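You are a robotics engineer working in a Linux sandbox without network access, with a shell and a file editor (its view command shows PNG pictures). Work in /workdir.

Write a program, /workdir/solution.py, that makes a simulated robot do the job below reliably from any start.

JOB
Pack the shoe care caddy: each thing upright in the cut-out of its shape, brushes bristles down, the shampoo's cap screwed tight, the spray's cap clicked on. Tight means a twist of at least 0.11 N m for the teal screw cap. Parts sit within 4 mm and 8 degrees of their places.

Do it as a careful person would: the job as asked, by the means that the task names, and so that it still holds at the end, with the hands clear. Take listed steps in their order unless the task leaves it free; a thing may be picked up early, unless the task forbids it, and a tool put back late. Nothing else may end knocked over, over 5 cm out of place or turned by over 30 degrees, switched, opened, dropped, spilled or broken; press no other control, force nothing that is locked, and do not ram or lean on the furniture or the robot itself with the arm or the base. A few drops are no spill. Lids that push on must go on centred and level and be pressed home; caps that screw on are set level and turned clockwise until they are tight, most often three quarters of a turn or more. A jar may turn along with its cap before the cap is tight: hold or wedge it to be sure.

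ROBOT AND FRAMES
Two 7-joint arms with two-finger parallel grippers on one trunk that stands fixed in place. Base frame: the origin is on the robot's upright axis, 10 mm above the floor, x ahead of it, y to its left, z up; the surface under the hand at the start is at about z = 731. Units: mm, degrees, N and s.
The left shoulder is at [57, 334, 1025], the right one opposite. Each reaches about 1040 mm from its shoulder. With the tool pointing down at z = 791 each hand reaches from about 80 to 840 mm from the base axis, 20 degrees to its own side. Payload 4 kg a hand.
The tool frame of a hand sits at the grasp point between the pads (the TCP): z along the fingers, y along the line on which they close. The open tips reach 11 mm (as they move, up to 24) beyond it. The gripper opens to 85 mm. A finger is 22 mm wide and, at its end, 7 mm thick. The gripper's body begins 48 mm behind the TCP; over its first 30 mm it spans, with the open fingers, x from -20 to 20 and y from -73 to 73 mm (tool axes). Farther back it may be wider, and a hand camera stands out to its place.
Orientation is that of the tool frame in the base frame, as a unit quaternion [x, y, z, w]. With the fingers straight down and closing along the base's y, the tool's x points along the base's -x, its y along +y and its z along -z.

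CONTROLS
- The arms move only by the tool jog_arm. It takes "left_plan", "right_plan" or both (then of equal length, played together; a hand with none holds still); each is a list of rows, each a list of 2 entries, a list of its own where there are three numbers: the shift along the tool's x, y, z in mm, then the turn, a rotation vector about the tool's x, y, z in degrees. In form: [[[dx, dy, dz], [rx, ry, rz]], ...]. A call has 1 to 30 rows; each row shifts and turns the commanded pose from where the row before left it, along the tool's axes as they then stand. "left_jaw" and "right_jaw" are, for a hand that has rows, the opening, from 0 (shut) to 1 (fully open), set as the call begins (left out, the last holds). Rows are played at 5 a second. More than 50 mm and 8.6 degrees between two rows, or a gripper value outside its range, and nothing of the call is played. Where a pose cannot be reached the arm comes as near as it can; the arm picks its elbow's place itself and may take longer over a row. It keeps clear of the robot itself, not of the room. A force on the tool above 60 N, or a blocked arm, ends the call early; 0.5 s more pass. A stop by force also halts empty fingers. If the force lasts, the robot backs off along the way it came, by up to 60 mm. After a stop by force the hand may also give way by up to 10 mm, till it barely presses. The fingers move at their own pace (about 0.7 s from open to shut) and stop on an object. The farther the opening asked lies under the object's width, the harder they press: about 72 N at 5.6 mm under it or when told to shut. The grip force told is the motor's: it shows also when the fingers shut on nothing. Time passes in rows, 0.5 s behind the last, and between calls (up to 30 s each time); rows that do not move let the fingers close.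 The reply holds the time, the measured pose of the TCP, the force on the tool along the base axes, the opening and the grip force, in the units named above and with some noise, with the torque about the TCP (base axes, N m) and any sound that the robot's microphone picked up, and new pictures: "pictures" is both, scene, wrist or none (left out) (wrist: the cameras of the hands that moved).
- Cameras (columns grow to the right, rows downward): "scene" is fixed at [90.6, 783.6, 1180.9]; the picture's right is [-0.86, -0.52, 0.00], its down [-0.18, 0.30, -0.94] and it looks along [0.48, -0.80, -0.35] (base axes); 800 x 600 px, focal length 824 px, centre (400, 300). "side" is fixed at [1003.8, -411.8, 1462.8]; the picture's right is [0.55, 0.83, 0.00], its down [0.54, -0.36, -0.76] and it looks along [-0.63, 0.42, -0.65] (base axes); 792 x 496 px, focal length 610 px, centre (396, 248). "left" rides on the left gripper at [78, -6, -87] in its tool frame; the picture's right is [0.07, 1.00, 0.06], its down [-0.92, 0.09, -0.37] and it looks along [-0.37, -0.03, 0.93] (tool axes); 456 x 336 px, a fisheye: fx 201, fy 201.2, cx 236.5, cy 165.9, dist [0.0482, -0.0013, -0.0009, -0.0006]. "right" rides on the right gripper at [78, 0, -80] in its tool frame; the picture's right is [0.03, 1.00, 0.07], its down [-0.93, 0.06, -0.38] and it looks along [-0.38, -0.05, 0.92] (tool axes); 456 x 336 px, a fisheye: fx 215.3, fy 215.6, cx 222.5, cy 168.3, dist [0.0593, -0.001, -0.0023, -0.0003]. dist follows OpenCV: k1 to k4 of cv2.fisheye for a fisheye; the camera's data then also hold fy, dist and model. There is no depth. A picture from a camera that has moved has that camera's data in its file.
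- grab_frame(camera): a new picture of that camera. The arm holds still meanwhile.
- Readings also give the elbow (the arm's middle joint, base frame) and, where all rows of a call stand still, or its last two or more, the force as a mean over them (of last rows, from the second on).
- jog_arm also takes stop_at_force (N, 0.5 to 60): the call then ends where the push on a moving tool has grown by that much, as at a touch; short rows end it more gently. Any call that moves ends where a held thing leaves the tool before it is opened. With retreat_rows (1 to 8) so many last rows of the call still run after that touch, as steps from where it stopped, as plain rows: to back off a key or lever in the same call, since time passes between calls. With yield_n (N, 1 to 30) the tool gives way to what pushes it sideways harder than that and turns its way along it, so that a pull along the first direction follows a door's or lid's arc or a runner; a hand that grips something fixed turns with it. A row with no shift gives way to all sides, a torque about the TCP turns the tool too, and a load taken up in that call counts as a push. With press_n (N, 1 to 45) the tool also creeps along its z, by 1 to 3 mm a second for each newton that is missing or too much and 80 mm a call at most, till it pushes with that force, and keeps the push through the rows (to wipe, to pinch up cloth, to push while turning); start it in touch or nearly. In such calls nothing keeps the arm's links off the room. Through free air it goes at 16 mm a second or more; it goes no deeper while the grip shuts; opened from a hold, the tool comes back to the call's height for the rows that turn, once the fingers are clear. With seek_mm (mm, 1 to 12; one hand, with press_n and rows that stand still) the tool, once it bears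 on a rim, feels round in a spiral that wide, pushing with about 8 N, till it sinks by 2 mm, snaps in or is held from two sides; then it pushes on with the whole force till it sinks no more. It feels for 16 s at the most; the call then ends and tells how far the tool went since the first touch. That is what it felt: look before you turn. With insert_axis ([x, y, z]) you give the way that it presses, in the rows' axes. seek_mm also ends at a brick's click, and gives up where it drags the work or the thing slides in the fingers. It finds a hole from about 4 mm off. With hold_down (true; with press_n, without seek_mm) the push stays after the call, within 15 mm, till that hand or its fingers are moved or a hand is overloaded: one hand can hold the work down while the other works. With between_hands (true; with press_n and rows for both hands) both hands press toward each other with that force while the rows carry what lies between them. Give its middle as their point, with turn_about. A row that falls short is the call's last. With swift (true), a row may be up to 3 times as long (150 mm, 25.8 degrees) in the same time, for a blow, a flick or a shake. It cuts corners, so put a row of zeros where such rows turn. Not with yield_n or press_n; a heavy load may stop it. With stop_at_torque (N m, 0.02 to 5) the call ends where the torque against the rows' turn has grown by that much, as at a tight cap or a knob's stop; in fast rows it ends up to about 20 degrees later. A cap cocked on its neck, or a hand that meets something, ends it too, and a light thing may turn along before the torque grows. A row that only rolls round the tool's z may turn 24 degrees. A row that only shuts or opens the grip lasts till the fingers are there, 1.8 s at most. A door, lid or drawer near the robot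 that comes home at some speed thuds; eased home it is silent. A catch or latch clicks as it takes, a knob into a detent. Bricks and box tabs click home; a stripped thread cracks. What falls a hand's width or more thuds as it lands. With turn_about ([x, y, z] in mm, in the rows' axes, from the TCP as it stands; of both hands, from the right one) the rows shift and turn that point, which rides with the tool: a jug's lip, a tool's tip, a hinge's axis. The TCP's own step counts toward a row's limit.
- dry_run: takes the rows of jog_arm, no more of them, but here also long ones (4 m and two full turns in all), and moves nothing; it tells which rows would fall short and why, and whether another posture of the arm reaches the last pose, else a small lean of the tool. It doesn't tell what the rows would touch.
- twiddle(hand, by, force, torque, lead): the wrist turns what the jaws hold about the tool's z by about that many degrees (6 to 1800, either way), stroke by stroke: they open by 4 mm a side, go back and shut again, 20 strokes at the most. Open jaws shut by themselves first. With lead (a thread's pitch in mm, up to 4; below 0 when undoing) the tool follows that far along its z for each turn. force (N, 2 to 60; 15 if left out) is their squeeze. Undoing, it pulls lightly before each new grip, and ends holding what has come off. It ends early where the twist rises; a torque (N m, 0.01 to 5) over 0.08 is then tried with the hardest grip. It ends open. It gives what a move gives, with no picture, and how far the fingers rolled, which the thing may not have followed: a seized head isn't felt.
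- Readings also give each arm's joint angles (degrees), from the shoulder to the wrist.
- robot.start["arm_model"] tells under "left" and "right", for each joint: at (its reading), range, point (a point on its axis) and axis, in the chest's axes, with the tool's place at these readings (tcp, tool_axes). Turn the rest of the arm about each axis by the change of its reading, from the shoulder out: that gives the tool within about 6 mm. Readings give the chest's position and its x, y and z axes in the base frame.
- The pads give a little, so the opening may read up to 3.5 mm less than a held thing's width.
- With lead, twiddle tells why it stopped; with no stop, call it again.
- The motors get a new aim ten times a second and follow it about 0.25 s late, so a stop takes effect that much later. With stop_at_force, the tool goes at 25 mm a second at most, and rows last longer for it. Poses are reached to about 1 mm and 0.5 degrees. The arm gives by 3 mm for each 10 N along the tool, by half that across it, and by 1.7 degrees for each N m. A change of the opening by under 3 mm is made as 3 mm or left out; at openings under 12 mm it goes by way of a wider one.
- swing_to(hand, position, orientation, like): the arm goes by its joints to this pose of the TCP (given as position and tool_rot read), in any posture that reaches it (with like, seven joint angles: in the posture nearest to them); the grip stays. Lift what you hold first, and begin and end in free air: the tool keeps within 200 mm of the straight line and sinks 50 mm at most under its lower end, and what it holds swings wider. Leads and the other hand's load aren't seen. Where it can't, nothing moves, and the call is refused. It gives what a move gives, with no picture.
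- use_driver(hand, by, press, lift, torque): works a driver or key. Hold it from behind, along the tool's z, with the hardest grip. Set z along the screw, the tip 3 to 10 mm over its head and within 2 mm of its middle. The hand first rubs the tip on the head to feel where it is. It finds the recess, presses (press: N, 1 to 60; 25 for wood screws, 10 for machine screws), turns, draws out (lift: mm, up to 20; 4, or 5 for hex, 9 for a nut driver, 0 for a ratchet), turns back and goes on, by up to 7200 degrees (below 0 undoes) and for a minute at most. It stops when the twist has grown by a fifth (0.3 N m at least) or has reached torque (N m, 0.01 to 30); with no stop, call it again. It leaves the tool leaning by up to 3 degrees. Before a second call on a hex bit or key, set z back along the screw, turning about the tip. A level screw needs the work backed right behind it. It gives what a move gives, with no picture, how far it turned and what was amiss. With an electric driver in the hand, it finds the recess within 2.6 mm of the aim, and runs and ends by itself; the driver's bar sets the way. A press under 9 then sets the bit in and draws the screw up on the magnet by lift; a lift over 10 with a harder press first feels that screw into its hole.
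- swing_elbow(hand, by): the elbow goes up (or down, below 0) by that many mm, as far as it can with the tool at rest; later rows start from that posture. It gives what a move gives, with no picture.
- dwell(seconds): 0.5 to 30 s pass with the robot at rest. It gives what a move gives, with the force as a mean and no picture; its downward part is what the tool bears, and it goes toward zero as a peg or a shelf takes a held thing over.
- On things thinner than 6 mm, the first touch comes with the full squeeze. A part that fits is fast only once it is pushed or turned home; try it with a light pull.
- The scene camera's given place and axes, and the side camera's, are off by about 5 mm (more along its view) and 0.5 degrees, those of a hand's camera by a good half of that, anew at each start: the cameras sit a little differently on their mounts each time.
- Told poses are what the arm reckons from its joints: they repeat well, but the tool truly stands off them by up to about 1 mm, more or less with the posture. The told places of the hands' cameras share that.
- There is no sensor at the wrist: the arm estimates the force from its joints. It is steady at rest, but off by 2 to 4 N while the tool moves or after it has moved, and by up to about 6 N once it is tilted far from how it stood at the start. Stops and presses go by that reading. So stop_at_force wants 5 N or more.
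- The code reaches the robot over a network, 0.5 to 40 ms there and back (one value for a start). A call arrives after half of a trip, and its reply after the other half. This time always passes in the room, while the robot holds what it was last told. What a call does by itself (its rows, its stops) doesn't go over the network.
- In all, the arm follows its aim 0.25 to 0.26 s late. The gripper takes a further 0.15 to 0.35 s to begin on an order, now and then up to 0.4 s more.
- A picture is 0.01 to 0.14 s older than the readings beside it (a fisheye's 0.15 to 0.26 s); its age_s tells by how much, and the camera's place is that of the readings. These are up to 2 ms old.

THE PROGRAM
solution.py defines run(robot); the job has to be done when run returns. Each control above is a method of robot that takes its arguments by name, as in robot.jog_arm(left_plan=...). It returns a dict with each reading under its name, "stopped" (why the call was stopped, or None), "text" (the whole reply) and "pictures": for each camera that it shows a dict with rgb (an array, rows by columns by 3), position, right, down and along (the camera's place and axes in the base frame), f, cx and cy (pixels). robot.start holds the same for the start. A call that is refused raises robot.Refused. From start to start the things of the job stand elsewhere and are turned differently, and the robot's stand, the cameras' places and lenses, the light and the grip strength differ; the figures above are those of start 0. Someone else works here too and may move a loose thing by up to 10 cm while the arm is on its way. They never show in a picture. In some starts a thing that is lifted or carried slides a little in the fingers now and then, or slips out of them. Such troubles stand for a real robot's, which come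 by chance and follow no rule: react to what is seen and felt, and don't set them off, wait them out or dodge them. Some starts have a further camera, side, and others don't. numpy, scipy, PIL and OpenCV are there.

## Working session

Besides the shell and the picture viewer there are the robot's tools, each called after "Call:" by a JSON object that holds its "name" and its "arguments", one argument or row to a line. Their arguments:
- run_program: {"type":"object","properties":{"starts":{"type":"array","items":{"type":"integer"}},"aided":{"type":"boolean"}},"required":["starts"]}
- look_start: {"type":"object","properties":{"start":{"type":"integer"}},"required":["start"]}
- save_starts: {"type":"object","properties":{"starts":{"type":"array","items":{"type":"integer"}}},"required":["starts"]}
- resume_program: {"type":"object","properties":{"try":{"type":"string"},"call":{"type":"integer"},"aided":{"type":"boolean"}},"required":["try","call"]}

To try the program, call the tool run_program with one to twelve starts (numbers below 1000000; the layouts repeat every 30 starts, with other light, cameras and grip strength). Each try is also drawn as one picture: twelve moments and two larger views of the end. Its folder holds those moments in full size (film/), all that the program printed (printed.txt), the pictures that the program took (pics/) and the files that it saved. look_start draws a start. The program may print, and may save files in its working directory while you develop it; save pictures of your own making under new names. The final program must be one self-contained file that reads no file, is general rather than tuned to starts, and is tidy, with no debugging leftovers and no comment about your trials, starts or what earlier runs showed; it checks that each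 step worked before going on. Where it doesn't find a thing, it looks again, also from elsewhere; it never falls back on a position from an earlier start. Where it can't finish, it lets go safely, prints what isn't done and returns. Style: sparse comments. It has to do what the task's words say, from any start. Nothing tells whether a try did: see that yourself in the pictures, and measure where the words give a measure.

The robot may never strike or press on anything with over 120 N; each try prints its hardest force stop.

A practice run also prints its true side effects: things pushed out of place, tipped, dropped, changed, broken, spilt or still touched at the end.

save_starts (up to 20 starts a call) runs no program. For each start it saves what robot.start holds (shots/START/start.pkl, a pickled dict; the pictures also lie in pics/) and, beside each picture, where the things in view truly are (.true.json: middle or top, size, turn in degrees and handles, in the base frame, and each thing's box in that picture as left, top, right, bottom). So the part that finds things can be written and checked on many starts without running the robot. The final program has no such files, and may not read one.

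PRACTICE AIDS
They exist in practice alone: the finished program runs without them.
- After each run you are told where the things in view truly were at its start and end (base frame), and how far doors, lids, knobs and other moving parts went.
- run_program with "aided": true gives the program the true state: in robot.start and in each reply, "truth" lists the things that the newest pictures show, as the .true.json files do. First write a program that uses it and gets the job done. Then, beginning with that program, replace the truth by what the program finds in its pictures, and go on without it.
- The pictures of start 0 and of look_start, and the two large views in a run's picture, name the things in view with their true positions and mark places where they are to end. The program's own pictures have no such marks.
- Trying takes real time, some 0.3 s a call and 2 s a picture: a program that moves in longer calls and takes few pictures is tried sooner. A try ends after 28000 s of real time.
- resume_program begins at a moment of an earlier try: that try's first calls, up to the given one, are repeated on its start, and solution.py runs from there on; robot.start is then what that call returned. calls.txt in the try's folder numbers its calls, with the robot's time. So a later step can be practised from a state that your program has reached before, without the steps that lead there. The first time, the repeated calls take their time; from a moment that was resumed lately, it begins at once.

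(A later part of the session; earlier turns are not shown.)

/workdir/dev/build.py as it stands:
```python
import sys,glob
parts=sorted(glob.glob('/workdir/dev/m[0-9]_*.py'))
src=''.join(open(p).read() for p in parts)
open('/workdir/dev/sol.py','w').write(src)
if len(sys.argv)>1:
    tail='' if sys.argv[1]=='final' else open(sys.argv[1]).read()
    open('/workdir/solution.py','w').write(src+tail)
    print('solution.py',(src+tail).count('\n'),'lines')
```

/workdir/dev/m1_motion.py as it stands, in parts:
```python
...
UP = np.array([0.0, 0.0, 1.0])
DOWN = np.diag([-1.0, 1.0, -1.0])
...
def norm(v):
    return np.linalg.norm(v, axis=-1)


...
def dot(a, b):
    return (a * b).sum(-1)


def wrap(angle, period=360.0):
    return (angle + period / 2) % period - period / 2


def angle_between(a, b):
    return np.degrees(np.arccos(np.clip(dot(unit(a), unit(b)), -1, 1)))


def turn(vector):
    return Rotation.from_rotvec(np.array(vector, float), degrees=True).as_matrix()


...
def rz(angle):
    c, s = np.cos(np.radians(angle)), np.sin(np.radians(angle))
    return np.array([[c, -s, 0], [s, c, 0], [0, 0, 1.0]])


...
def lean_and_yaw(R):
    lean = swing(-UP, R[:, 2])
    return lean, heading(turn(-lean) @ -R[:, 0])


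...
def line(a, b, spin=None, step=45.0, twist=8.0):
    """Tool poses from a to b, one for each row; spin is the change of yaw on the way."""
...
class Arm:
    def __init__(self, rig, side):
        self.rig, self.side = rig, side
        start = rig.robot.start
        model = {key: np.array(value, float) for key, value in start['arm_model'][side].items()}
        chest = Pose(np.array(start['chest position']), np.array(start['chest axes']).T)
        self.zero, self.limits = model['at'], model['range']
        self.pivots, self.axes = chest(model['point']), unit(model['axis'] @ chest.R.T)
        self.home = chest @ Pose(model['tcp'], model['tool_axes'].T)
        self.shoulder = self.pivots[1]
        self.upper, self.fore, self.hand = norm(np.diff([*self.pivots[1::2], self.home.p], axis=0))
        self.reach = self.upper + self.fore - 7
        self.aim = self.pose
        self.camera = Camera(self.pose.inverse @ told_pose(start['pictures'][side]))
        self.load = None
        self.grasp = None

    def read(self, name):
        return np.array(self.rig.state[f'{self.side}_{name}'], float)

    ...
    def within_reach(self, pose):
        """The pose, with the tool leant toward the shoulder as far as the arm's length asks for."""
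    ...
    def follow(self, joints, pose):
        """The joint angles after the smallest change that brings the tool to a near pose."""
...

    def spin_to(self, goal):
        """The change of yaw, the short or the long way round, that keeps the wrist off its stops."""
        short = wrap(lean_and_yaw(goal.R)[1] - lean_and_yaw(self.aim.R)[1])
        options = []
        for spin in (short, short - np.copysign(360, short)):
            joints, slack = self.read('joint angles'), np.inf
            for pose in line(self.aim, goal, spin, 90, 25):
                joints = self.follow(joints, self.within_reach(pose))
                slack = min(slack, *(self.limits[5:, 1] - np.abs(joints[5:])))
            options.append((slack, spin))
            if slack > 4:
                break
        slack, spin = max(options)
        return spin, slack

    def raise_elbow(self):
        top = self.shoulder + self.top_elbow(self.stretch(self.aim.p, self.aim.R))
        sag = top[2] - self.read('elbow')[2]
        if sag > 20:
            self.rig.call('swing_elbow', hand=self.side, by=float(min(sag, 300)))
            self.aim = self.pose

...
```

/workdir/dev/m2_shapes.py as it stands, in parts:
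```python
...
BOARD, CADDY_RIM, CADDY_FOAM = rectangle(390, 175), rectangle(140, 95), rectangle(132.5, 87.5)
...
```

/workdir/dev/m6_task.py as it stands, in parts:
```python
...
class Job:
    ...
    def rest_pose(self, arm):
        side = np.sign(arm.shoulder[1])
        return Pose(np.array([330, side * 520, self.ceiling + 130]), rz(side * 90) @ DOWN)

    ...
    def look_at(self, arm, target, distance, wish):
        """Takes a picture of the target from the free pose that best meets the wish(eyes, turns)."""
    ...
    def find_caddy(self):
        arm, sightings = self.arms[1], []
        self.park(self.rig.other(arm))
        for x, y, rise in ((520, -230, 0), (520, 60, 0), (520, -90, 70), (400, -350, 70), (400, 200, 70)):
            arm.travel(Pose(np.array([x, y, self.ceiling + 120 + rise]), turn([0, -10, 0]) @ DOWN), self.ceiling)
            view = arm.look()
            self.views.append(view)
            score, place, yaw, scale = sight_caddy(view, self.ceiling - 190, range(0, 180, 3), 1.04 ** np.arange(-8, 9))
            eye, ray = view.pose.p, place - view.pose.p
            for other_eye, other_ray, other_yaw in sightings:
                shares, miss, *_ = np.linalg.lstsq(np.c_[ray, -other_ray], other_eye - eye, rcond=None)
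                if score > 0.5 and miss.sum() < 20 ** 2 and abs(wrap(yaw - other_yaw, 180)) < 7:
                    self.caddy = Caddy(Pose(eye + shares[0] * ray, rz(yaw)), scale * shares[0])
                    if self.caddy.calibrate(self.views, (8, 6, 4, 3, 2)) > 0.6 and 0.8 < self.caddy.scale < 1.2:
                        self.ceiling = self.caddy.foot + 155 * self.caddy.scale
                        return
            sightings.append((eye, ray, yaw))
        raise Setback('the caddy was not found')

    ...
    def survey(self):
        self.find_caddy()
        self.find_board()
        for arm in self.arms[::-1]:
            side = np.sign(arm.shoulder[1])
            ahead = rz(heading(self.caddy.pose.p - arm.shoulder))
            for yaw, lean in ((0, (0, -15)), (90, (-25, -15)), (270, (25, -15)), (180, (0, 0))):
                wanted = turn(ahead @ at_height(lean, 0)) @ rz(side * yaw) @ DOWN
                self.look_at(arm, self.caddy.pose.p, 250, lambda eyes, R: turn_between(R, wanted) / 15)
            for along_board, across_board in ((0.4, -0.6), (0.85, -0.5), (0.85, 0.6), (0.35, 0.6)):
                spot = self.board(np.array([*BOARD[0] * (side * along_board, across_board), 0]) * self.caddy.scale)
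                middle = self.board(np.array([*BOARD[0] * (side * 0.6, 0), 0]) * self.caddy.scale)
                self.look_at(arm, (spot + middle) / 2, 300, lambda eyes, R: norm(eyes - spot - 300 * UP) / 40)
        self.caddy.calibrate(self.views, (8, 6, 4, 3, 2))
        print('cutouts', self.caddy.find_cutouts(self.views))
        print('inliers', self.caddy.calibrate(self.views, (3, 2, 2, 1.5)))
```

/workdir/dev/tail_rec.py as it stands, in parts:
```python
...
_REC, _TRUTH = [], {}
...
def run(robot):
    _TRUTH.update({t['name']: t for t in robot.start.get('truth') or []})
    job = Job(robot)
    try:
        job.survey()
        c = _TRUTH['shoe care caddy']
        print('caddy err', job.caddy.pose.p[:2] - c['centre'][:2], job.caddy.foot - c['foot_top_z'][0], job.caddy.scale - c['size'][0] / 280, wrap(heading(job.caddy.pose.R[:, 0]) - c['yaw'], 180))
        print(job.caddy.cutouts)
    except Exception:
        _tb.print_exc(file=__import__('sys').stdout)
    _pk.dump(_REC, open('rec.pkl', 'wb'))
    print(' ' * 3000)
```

Call:
{"name": "run_program", "arguments": {
  "starts": [19,16],
  "aided": true
}}

```text
start 19: the program ran to its end; ended at 82 s after 43 calls; force stops 0; side effects: none; picture: runs/009_start19/film.png
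truly, at the start (base frame, mm): shoe care caddy middle [581.0, -143.0, 728.0], turned 22.0 degrees; shoe shampoo bottle middle [370.0, 104.0, 763.0], turned 147.0 degrees; rain guard spray can middle [457.0, -573.0, 722.0], turned -177.0 degrees; whitener stick middle [712.0, 151.0, 715.0], turned 87.0 degrees; red lace packet middle [468.0, -413.0, 742.0], turned -59.0 degrees; long sole brush middle [632.0, -390.0, 732.0], turned -96.0 degrees; oval soft brush middle [502.0, 227.0, 732.0], turned -14.0 degrees; yellow suede eraser middle [405.0, -411.0, 731.0], turned -179.0 degrees; leather wax tin middle [320.0, -35.0, 727.0], turned 0.0 degrees; teal screw cap middle [347.0, -132.0, 724.0], turned -178.0 degrees; white spray cap middle [676.0, -269.0, 729.0], turned -133.0 degrees; care kit work board middle [501.0, -106.0, 709.0], turned -87.0 degrees; dish soap flip lid middle [753.0, 371.0, 959.0], turned to 88.0 degrees (shut 0.0, open 150.0)
truly, at the end (base frame, mm): shoe care caddy middle [581.0, -143.0, 728.0], turned 22.0 degrees; shoe shampoo bottle middle [370.0, 104.0, 763.0], turned 147.0 degrees; rain guard spray can middle [457.0, -573.0, 722.0], turned -177.0 degrees; whitener stick middle [712.0, 151.0, 715.0], turned 87.0 degrees; red lace packet middle [468.0, -413.0, 742.0], turned -59.0 degrees; long sole brush middle [632.0, -390.0, 732.0], turned -96.0 degrees; oval soft brush middle [502.0, 227.0, 732.0], turned -14.0 degrees; yellow suede eraser middle [405.0, -411.0, 731.0], turned -179.0 degrees; leather wax tin middle [320.0, -35.0, 727.0], turned 0.0 degrees; teal screw cap middle [347.0, -132.0, 724.0], turned -178.0 degrees; white spray cap middle [676.0, -269.0, 729.0], turned -133.0 degrees; care kit work board middle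 [501.0, -106.0, 709.0], turned -87.0 degrees
truly, parts that move: dish soap flip lid turns from 0 (shut) to 150 (open) degrees: 88 at the start, 88 to 88 on the way, 88 at the end; white left trainer tongue turns from 0 (shut) to 150 (open) degrees: 45.9 at the start, 45.9 to 45.9 on the way, 45.9 at the end

start 16: the program ran to its end; ended at 79 s after 43 calls; force stops 0; side effects: none; picture: runs/009_start16/film.png
truly, at the start (base frame, mm): shoe care caddy middle [704.0, -34.0, 718.0], turned -103.0 degrees; shoe shampoo bottle middle [514.0, 58.0, 752.0], turned 115.0 degrees; rain guard spray can middle [514.0, -394.0, 759.0], turned -103.0 degrees; whitener stick middle [666.0, 144.0, 742.0], turned -58.0 degrees; red lace packet middle [628.0, -389.0, 731.0], turned -70.0 degrees; long sole brush middle [664.0, -258.0, 721.0], turned 117.0 degrees; oval soft brush middle [798.0, 279.0, 721.0], turned -174.0 degrees; yellow suede eraser middle [535.0, 141.0, 721.0], turned 109.0 degrees; leather wax tin middle [516.0, -188.0, 719.0], turned -121.0 degrees; teal screw cap middle [612.0, 302.0, 713.0], turned 145.0 degrees; white spray cap middle [811.0, -277.0, 719.0], turned 35.0 degrees; care kit work board middle [648.0, -50.0, 698.0], turned -90.0 degrees; red brush pot middle [728.0, 475.0, 731.0], turned 118.0 degrees
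truly, at the end (base frame, mm): shoe care caddy middle [704.0, -34.0, 718.0], turned -103.0 degrees; shoe shampoo bottle middle [514.0, 58.0, 752.0], turned 115.0 degrees; rain guard spray can middle [514.0, -394.0, 759.0], turned -103.0 degrees; whitener stick middle [666.0, 144.0, 742.0], turned -58.0 degrees; red lace packet middle [628.0, -389.0, 731.0], turned -70.0 degrees; long sole brush middle [664.0, -258.0, 721.0], turned 117.0 degrees; oval soft brush middle [798.0, 279.0, 721.0], turned -174.0 degrees; yellow suede eraser middle [535.0, 141.0, 721.0], turned 109.0 degrees; leather wax tin middle [516.0, -188.0, 719.0], turned -121.0 degrees; teal screw cap middle [612.0, 302.0, 713.0], turned 145.0 degrees; white spray cap middle [811.0, -277.0, 719.0], turned 35.0 degrees; care kit work board middle [648.0, -50.0, 698.0], turned -90.0 degrees; white left trainer tongue middle [990.0, -105.0, 829.0], turned to 45.9 degrees (shut 0.0, open 150.0)
truly, parts that move: white left trainer tongue turns from 0 (shut) to 150 (open) degrees: 45.9 at the start, 45.9 to 45.9 on the way, 45.9 at the end; dish soap flip lid turns from 0 (shut) to 150 (open) degrees: 88 at the start, 88 to 88 on the way, 88 at the end
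```

```bash
cd /workdir && cat runs/009_start19/printed.txt runs/009_start16/printed.txt | cut -c1-420 | grep -v '^ *$'; cat > dev/mont.py <<'EOF'
import pickle,numpy as np,cv2,sys
def mont(ims,out,cols=4,k=1):
    ims=list(ims)
    while len(ims)%cols: ims.append(np.zeros_like(ims[0]))
    M=np.vstack([np.hstack(ims[i:i+cols]) for i in range(0,len(ims),cols)])
    if k!=1: M=cv2.resize(M,None,fx=k,fy=k,interpolation=cv2.INTER_AREA if k<1 else cv2.INTER_CUBIC)
    cv2.imwrite(out,M[...,::-1])
if __name__=='__main__':
    S=pickle.load(open(sys.argv[1]+'/rec.pkl','rb'))
    sel=eval('S['+sys.argv[2]+']') if len(sys.argv)>2 else S
    mont([x['pic']['rgb'] for x in sel],'viz/a.png',5 if len(sel)>12 else 4 if len(sel)>6 else 3,0.8 if len(sel)>12 else 1)
EOF
python dev/mont.py runs/009_start19
```

```text
    jog_arm left 15 [ 329.4  519.4 1100.4] yaw 90 [-0.  0.] q [-23.   2.  13.  94.  -1.  84. 126.] elb [  74.  342. 1445.] t 3.5 []
    jog_arm right 8 [ 519.4 -230.3 1090.3] yaw 0 [  0. -10.] q [  55.   20.   60.   84.  -18.   76. -175.] elb [ 153. -212. 1418.] t 5.7 []
    jog_arm right 10 [ 519.5   -2.  1089.2] yaw 0 [  0. -10.] q [  69.   64.  120.   62.  -78.  117. -175.] elb [ 212.   18. 1207.] t 8.8 ['right hand out of reach, approached as far as the arm can: row 7 (row 7: joint 6, 7 at its end (1 is at the shoulder); short by 20.0 mm and 0.0 degrees)']
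    swing_elbow right 0 [ 519.6   -2.3 1089.3] yaw 0 [  0. -10.] q [  69.   64.  120.   62.  -78.  117. -175.] elb [ 212.   18. 1207.] t 10.3 ['right hand out of reach, approached as far as the arm can: row 1']
    jog_arm right 9 [ 537.1 -136.1  882.3] yaw 0 [ -0. -15.] q [  71.   74.  104.  104.  -79.   87. -144.] elb [ 206.   49. 1137.] t 12.6 []
    swing_elbow right 0 [ 536.9 -135.5  883. ] yaw 0 [ -0. -15.] q [  60.   37.   52.  104.  -37.   42. -172.] elb [ 197. -112. 1358.] t 15.3 ['right hand out of reach, approached as far as the arm can: row 1']
    jog_arm right 30 [ 530.6 -129.6  894.9] yaw -148 [-17. -20.] q [ 48.  33.  15.  98.  24.  46. -20.] elb [ 219. -162. 1376.] t 21.9 []
    jog_arm right 10 [ 528.3 -128.2  895.8] yaw -90 [-21. -21.] q [42. 35.  2. 96. 37. 53. 26.] elb [ 241. -173. 1371.] t 24.4 []
    jog_arm right 30 [ 565.  -187.3  897.9] yaw 96 [28. -1.] q [  6.  37.  11.  91. -41.  60. -58.] elb [ 312. -309. 1361.] t 30.9 []
    jog_arm right 3 [ 566.6 -188.6  898. ] yaw 90 [30. -0.] q [  5.  38.  11.  90. -42.  62. -62.] elb [ 318. -312. 1357.] t 32.0 []
    jog_arm right 18 [ 578.5 -157.2  887.7] yaw 180 [0. 0.] q [ 22.  40.   6.  78.  -4.  62. -15.] elb [ 314. -235. 1346.] t 36.2 []
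    jog_arm right 6 [ 542.8 -271.5  908.3] yaw 180 [-10. -11.] q [ 25.  27.  14. 101.   8.  45. -18.] elb [ 239. -253. 1398.] t 37.9 []
    jog_arm right 17 [ 582.3 -360.3  909. ] yaw 90 [-11.  11.] q [ 19.  46.  34.  70. -12.  79. -79.] elb [ 351. -234. 1314.] t 41.8 []
    jog_arm right 7 [ 416.4 -365.7  903.7] yaw 90 [-11. -11.] q [ 40.  14.  44. 127.   1.  32. -89.] elb [ 148. -265. 1431.] t 43.9 []
    jog_arm right 7 [ 408.9 -216.6  905.6] yaw 90 [-11. -11.] q [  64.   19.   43.  120.    2.   40. -114.] elb [ 129. -207. 1421.] t 45.8 []
    jog_arm right 28 [ 330.4 -520.3  989.8] yaw -90 [0. 0.] q [  2.   8.  43. 111.  -6.  63. 133.] elb [ 121. -335. 1441.] t 52.0 []
    jog_arm left 19 [ 548.9 -123.3  888.2] yaw -0 [-10. -11.] q [ 33.  48. -19.  68.  18.  52. 126.] elb [ 322.  166. 1310.] t 56.3 []
    jog_arm left 18 [582.6 -66.4 874.2] yaw 90 [-30.  -0.] q [ 16.  49. -17.  74. -20.  46.  77.] elb [ 365.  248. 1303.] t 60.4 []
    jog_arm left 30 [ 531.1 -146.   885.9] yaw -90 [  0. -15.] q [  71.   56.   50.   62.  -33.   64. -120.] elb [ 180.   -0. 1256.] t 67.1 []
    swing_elbow left 0 [ 531.6 -146.   885.9] yaw -90 [  0. -15.] q [  61.   51.   23.   62.   -8.   60. -134.] elb [ 224.   46. 1289.] t 68.9 []
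    jog_arm left 17 [ 532.2 -145.2  903. ] yaw 180 [0. 0.] q [ 45.  58.  -1.  38.   1.  84. -45.] elb [ 318.   82. 1246.] t 72.8 []
    jog_arm left 8 [519.5  50.3 913. ] yaw -180 [ 10. -10.] q [ 43.  36.   6.  82.  12.  60. -44.] elb [ 245.  162. 1363.] t 74.9 []
    jog_arm left 7 [507.6 208.9 910.3] yaw 180 [-11. -11.] q [  3.  22.  -8. 109. -10.  37.  -3.] elb [ 220.  327. 1414.] t 77.0 []
    jog_arm left 14 [400.2 137.2 912. ] yaw -120 [ 11. -10.] q [  56.   20.   20.  112.   11.   47. -106.] elb [ 147.  210. 1418.] t 80.3 []
    jog_arm left 7 [381.8  -7.1 910.3] yaw -120 [ 11. -10.] q [  67.   31.   16.   94.    8.   58. -116.] elb [ 152.  131. 1384.] t 82.2 []
cutouts 0.850322
inliers 0.96408135
caddy err [ 0.01 -0.65] 1.0655095791178155 -0.008417757812401283 0.04559090080688577
{'eraser': array([14.18, -3.67,  0.  ]), 'lace packet': array([100.68,  52.64,   0.  ]), 'oval brush': array([-78.17,   0.38,   0.  ]), 'shampoo': array([-92.34,  52.7 ,   0.  ]), 'sole brush': array([-60.21, -54.  ,   0.  ]), 'spray can': array([-17.99,  52.62,   0.  ]), 'wax tin': array([ 92.7 , -37.86,   0.  ]), 'whitener stick': array([42.32, 52.59,  0.  ])}
    swing_elbow left 0 [ 461.7  286.1 1016.6] yaw 0 [ 0. -0.] q [-19.  18. -33.  94.  10.  71. 164.] elb [ 178.  377. 1426.] t 2.2 []
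    jog_arm left 15 [ 329.9  519.8 1060.8] yaw 90 [ 0. -0.] q [-43.   4.  -8. 100.   1.  76. 125.] elb [  75.  351. 1445.] t 5.7 []
    swing_elbow right 0 [ 499.5 -212.9 1031.5] yaw -0 [ 0. -0.] q [ -4.  23. -28.  83.  11.  77. 155.] elb [ 224. -348. 1412.] t 7.6 []
    jog_arm right 5 [ 519.9 -229.9 1051.3] yaw -0 [ -0. -10.] q [ -7.  18. -28.  87.  13.  68. 156.] elb [ 185. -351. 1426.] t 9.1 []
    jog_arm right 10 [ 519.9   60.2 1050.6] yaw -0 [  0. -10.] q [ 32.  39. -28.  55.  25.  84. 126.] elb [ 286. -198. 1355.] t 12.3 []
    jog_arm right 9 [688.7 -16.1 887.3] yaw -0 [  0. -15.] q [ 20.  54. -24.  55.  31.  63. 136.] elb [ 382. -218. 1271.] t 15.3 []
    jog_arm right 18 [665.8  -3.3 882. ] yaw -90 [-21. -21.] q [44. 59.  6. 48. 26. 72. 42.] elb [ 325.  -86. 1242.] t 19.5 []
    jog_arm right 30 [683.9 -93.  878.1] yaw 96 [28. -1.] q [ 13.  54.  10.  60. -40.  68. -75.] elb [ 392. -261. 1274.] t 26.0 []
    jog_arm right 3 [683.9 -95.8 878.5] yaw 90 [30.  0.] q [ 12.  54.  10.  59. -41.  70. -80.] elb [ 396. -266. 1270.] t 27.1 []
    jog_arm right 18 [679.  -59.2 886.5] yaw 180 [-0. -0.] q [ 27.  60.  11.  38.  -9.  83. -20.] elb [ 388. -172. 1236.] t 31.3 []
    jog_arm right 9 [ 673.3 -196.   907.7] yaw 150 [-15.  -0.] q [ 27.  55.  22.  48.  -4.  83. -43.] elb [ 370. -178. 1265.] t 33.7 []
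    jog_arm right 7 [ 664.9 -334.7  910.8] yaw 150 [0. 0.] q [  6.  47.  15.  61. -12.  74. -22.] elb [ 367. -302. 1311.] t 35.6 []
    jog_arm right 15 [ 586.7 -294.3  910.4] yaw 60 [0. 0.] q [  26.   40.   38.   82.  -26.   67. -103.] elb [ 309. -219. 1346.] t 39.2 []
    jog_arm right 7 [ 586.5 -147.5  896. ] yaw 60 [-15.   0.] q [  47.   50.   43.   69.  -18.   75. -129.] elb [ 289.  -97. 1290.] t 41.1 []
    swing_elbow right 0 [ 586.3 -147.1  896. ] yaw 60 [-15.   0.] q [  38.   47.   24.   68.   -4.   73. -139.] elb [ 305. -144. 1312.] t 42.6 []
    jog_arm right 30 [ 330.4 -521.   975.6] yaw -90 [ 0. -0.] q [-42.   8.  -8. 112.   1.  60. 124.] elb [ 100. -374. 1441.] t 49.3 []
    jog_arm right 2 [ 330.5 -520.9  975.8] yaw -90 [ 0. -0.] q [-42.   8.  -8. 112.   1.  60. 124.] elb [ 100. -374. 1441.] t 50.2 []
    jog_arm left 19 [703.6 -20.8 889.9] yaw -0 [  0. -15.] q [ 23.  60. -28.  43.  35.  70. 135.] elb [ 397.  192. 1235.] t 54.5 []
    jog_arm left 19 [687.9  30.3 861.4] yaw 90 [-30.   0.] q [  1.  61. -32.  55.  -2.  59.  75.] elb [ 428.  332. 1229.] t 58.9 []
    jog_arm left 30 [679.5 -78.1 882.5] yaw -90 [ -0. -15.] q [  45.   61.   27.   40.  -16.   70. -120.] elb [ 327.   74. 1225.] t 65.5 []
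    jog_arm left 17 [618.8 -51.5 887.8] yaw 180 [ 0. -0.] q [ 36.  60.   7.  37.  -6.  83. -32.] elb [ 357.  119. 1235.] t 69.4 []
    jog_arm left 7 [667.7 114.2 908.6] yaw 180 [ 0. -0.] q [ 22.  53.   6.  48.  -5.  79. -17.] elb [ 374.  211. 1278.] t 71.4 []
    jog_arm left 6 [645.9 240.2 925.2] yaw -180 [-11.  11.] q [  3.  52.   1.  48. -12.  90.  -2.] elb [ 393.  318. 1281.] t 73.1 []
    jog_arm left 14 [546.5 178.9 901.6] yaw -120 [  0. -15.] q [ 36.  28.  23. 103. -10.  37. -70.] elb [ 223.  217. 1396.] t 76.5 []
    jog_arm left 9 [577.8  -1.6 892.6] yaw -90 [ 11. -11.] q [  56.   50.   35.   65.  -13.   67. -118.] elb [ 248.   63. 1290.] t 78.8 []
cutouts 0.93363863
inliers 0.9832108
caddy err [-0.41  0.23] 0.9293080726467906 -0.0047072324629762186 0.23794917901409463
{'eraser': array([-13.84,   4.03, 180.  ]), 'lace packet': array([-100.32,  -52.23,    0.  ]), 'oval brush': array([78.78,  0.02,  0.  ]), 'shampoo': array([ 92.77, -52.22,   0.  ]), 'sole brush': array([60.59, 54.32,  0.  ]), 'spray can': array([ 18.34, -52.26,   0.  ]), 'wax tin': array([-92.23,  38.24,   0.  ]), 'whitener stick': array([-41.95, -52.25,   0.  ])}
```

View /workdir/viz/a.png

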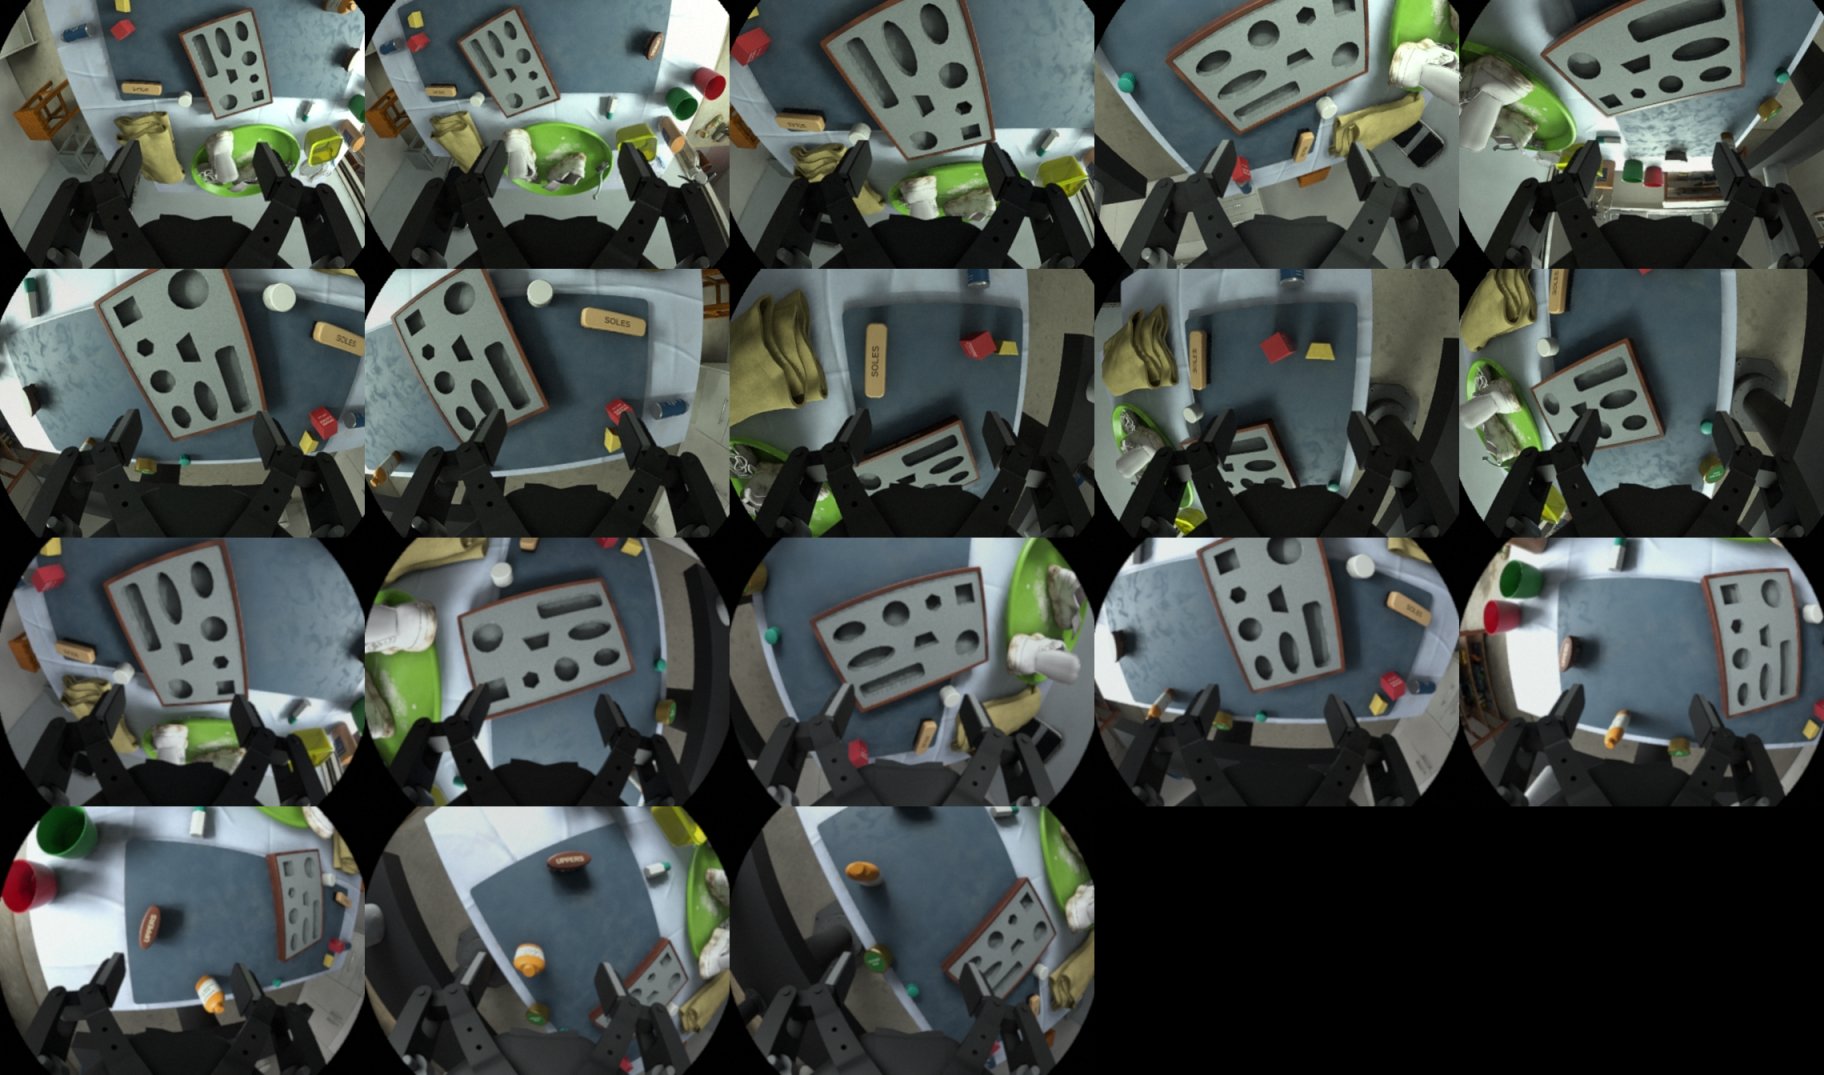

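```bash
cd /workdir && python -c "
import pickle
st=pickle.load(open('shots/19/start.pkl','rb'));print(st['arm_model']['right']['range'],st['right_joint angles'])"
python - <<'EOF'
s=open('dev/m1_motion.py').read()
a=s.index('    def spin_to(');b=s.index('    def raise_elbow')
s=s[:a]+'''    def spin_to(self, goal):
        """The change of yaw, the short or the long way round, that keeps the wrist off its stops."""
        short = wrap(lean_and_yaw(goal.R)[1] - lean_and_yaw(self.aim.R)[1])
        joints = self.read('joint angles')
        for pose in line(self.aim, goal, short, 90, 25):
            joints = self.follow(joints, self.within_reach(pose))
        sense = np.sign(dot(self.axes[6], self.home.R[:, 2]))
        return short + sense * 360 * np.round(joints[6] / 360)

'''+s[b:]
s=s.replace("        self.zero, self.limits = model['at'], model['range']\n","        self.zero = model['at']\n")
open('dev/m1_motion.py','w').write(s)
s=open('dev/m6_task.py').read()
s=s.replace("rz(side * 90) @ DOWN)","rz(180) @ DOWN)").replace("turn([0, -10, 0]) @ DOWN)","turn([0, -10, 0]) @ rz(180) @ DOWN)")
s=s.replace("((0.4, -0.6), (0.85, -0.5), (0.85, 0.6), (0.35, 0.6))","((0.45, -0.75), (0.95, -0.7), (0.95, 0.7), (0.3, 0.75))")
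s=s.replace('''                middle = self.board(np.array([*BOARD[0] * (side * 0.6, 0), 0]) * self.caddy.scale)
                self.look_at(arm, (spot + middle) / 2, 300, lambda eyes, R: norm(eyes - spot - 300 * UP) / 40)
''','''                self.look_at(arm, spot, 330, lambda eyes, R: angle_between(eyes - spot, UP) / 12)
''')
open('dev/m6_task.py','w').write(s)
s=open('dev/tail_rec.py').read()
s=s.replace('''        print(job.caddy.cutouts)
''','''        print(job.caddy.cutouts)
        rng = np.random.default_rng(int(c['centre'][0]))
        names = ['shoe shampoo bottle','rain guard spray can','whitener stick','red lace packet','long sole brush','oval soft brush','yellow suede eraser','leather wax tin','teal screw cap','white spray cap']
        for n in sorted(names, key=lambda n: -_TRUTH[n]['centre'][1]):
            p = np.array(_TRUTH[n]['centre'], float)
            d = turn(rz(rng.uniform(0, 360))[:, 0] * 25) @ UP
            job.look_at(job.arms[int(p[1] < job.board.p[1])], p, 200, lambda eyes, R: angle_between(eyes - p, d) / 12)
''')
open('dev/tail_rec.py','w').write(s)
EOF
python dev/build.py dev/tail_rec.py
```

```text
[[-175.0, 175.0], [-126.0, 126.0], [-175.0, 175.0], [2.0, 145.0], [-175.0, 175.0], [-117.0, 117.0], [-175.0, 175.0]] [16.5, 23.9, 49.9, 79.1, -18.1, 85.0, -147.6]
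solution.py 837 lines
```

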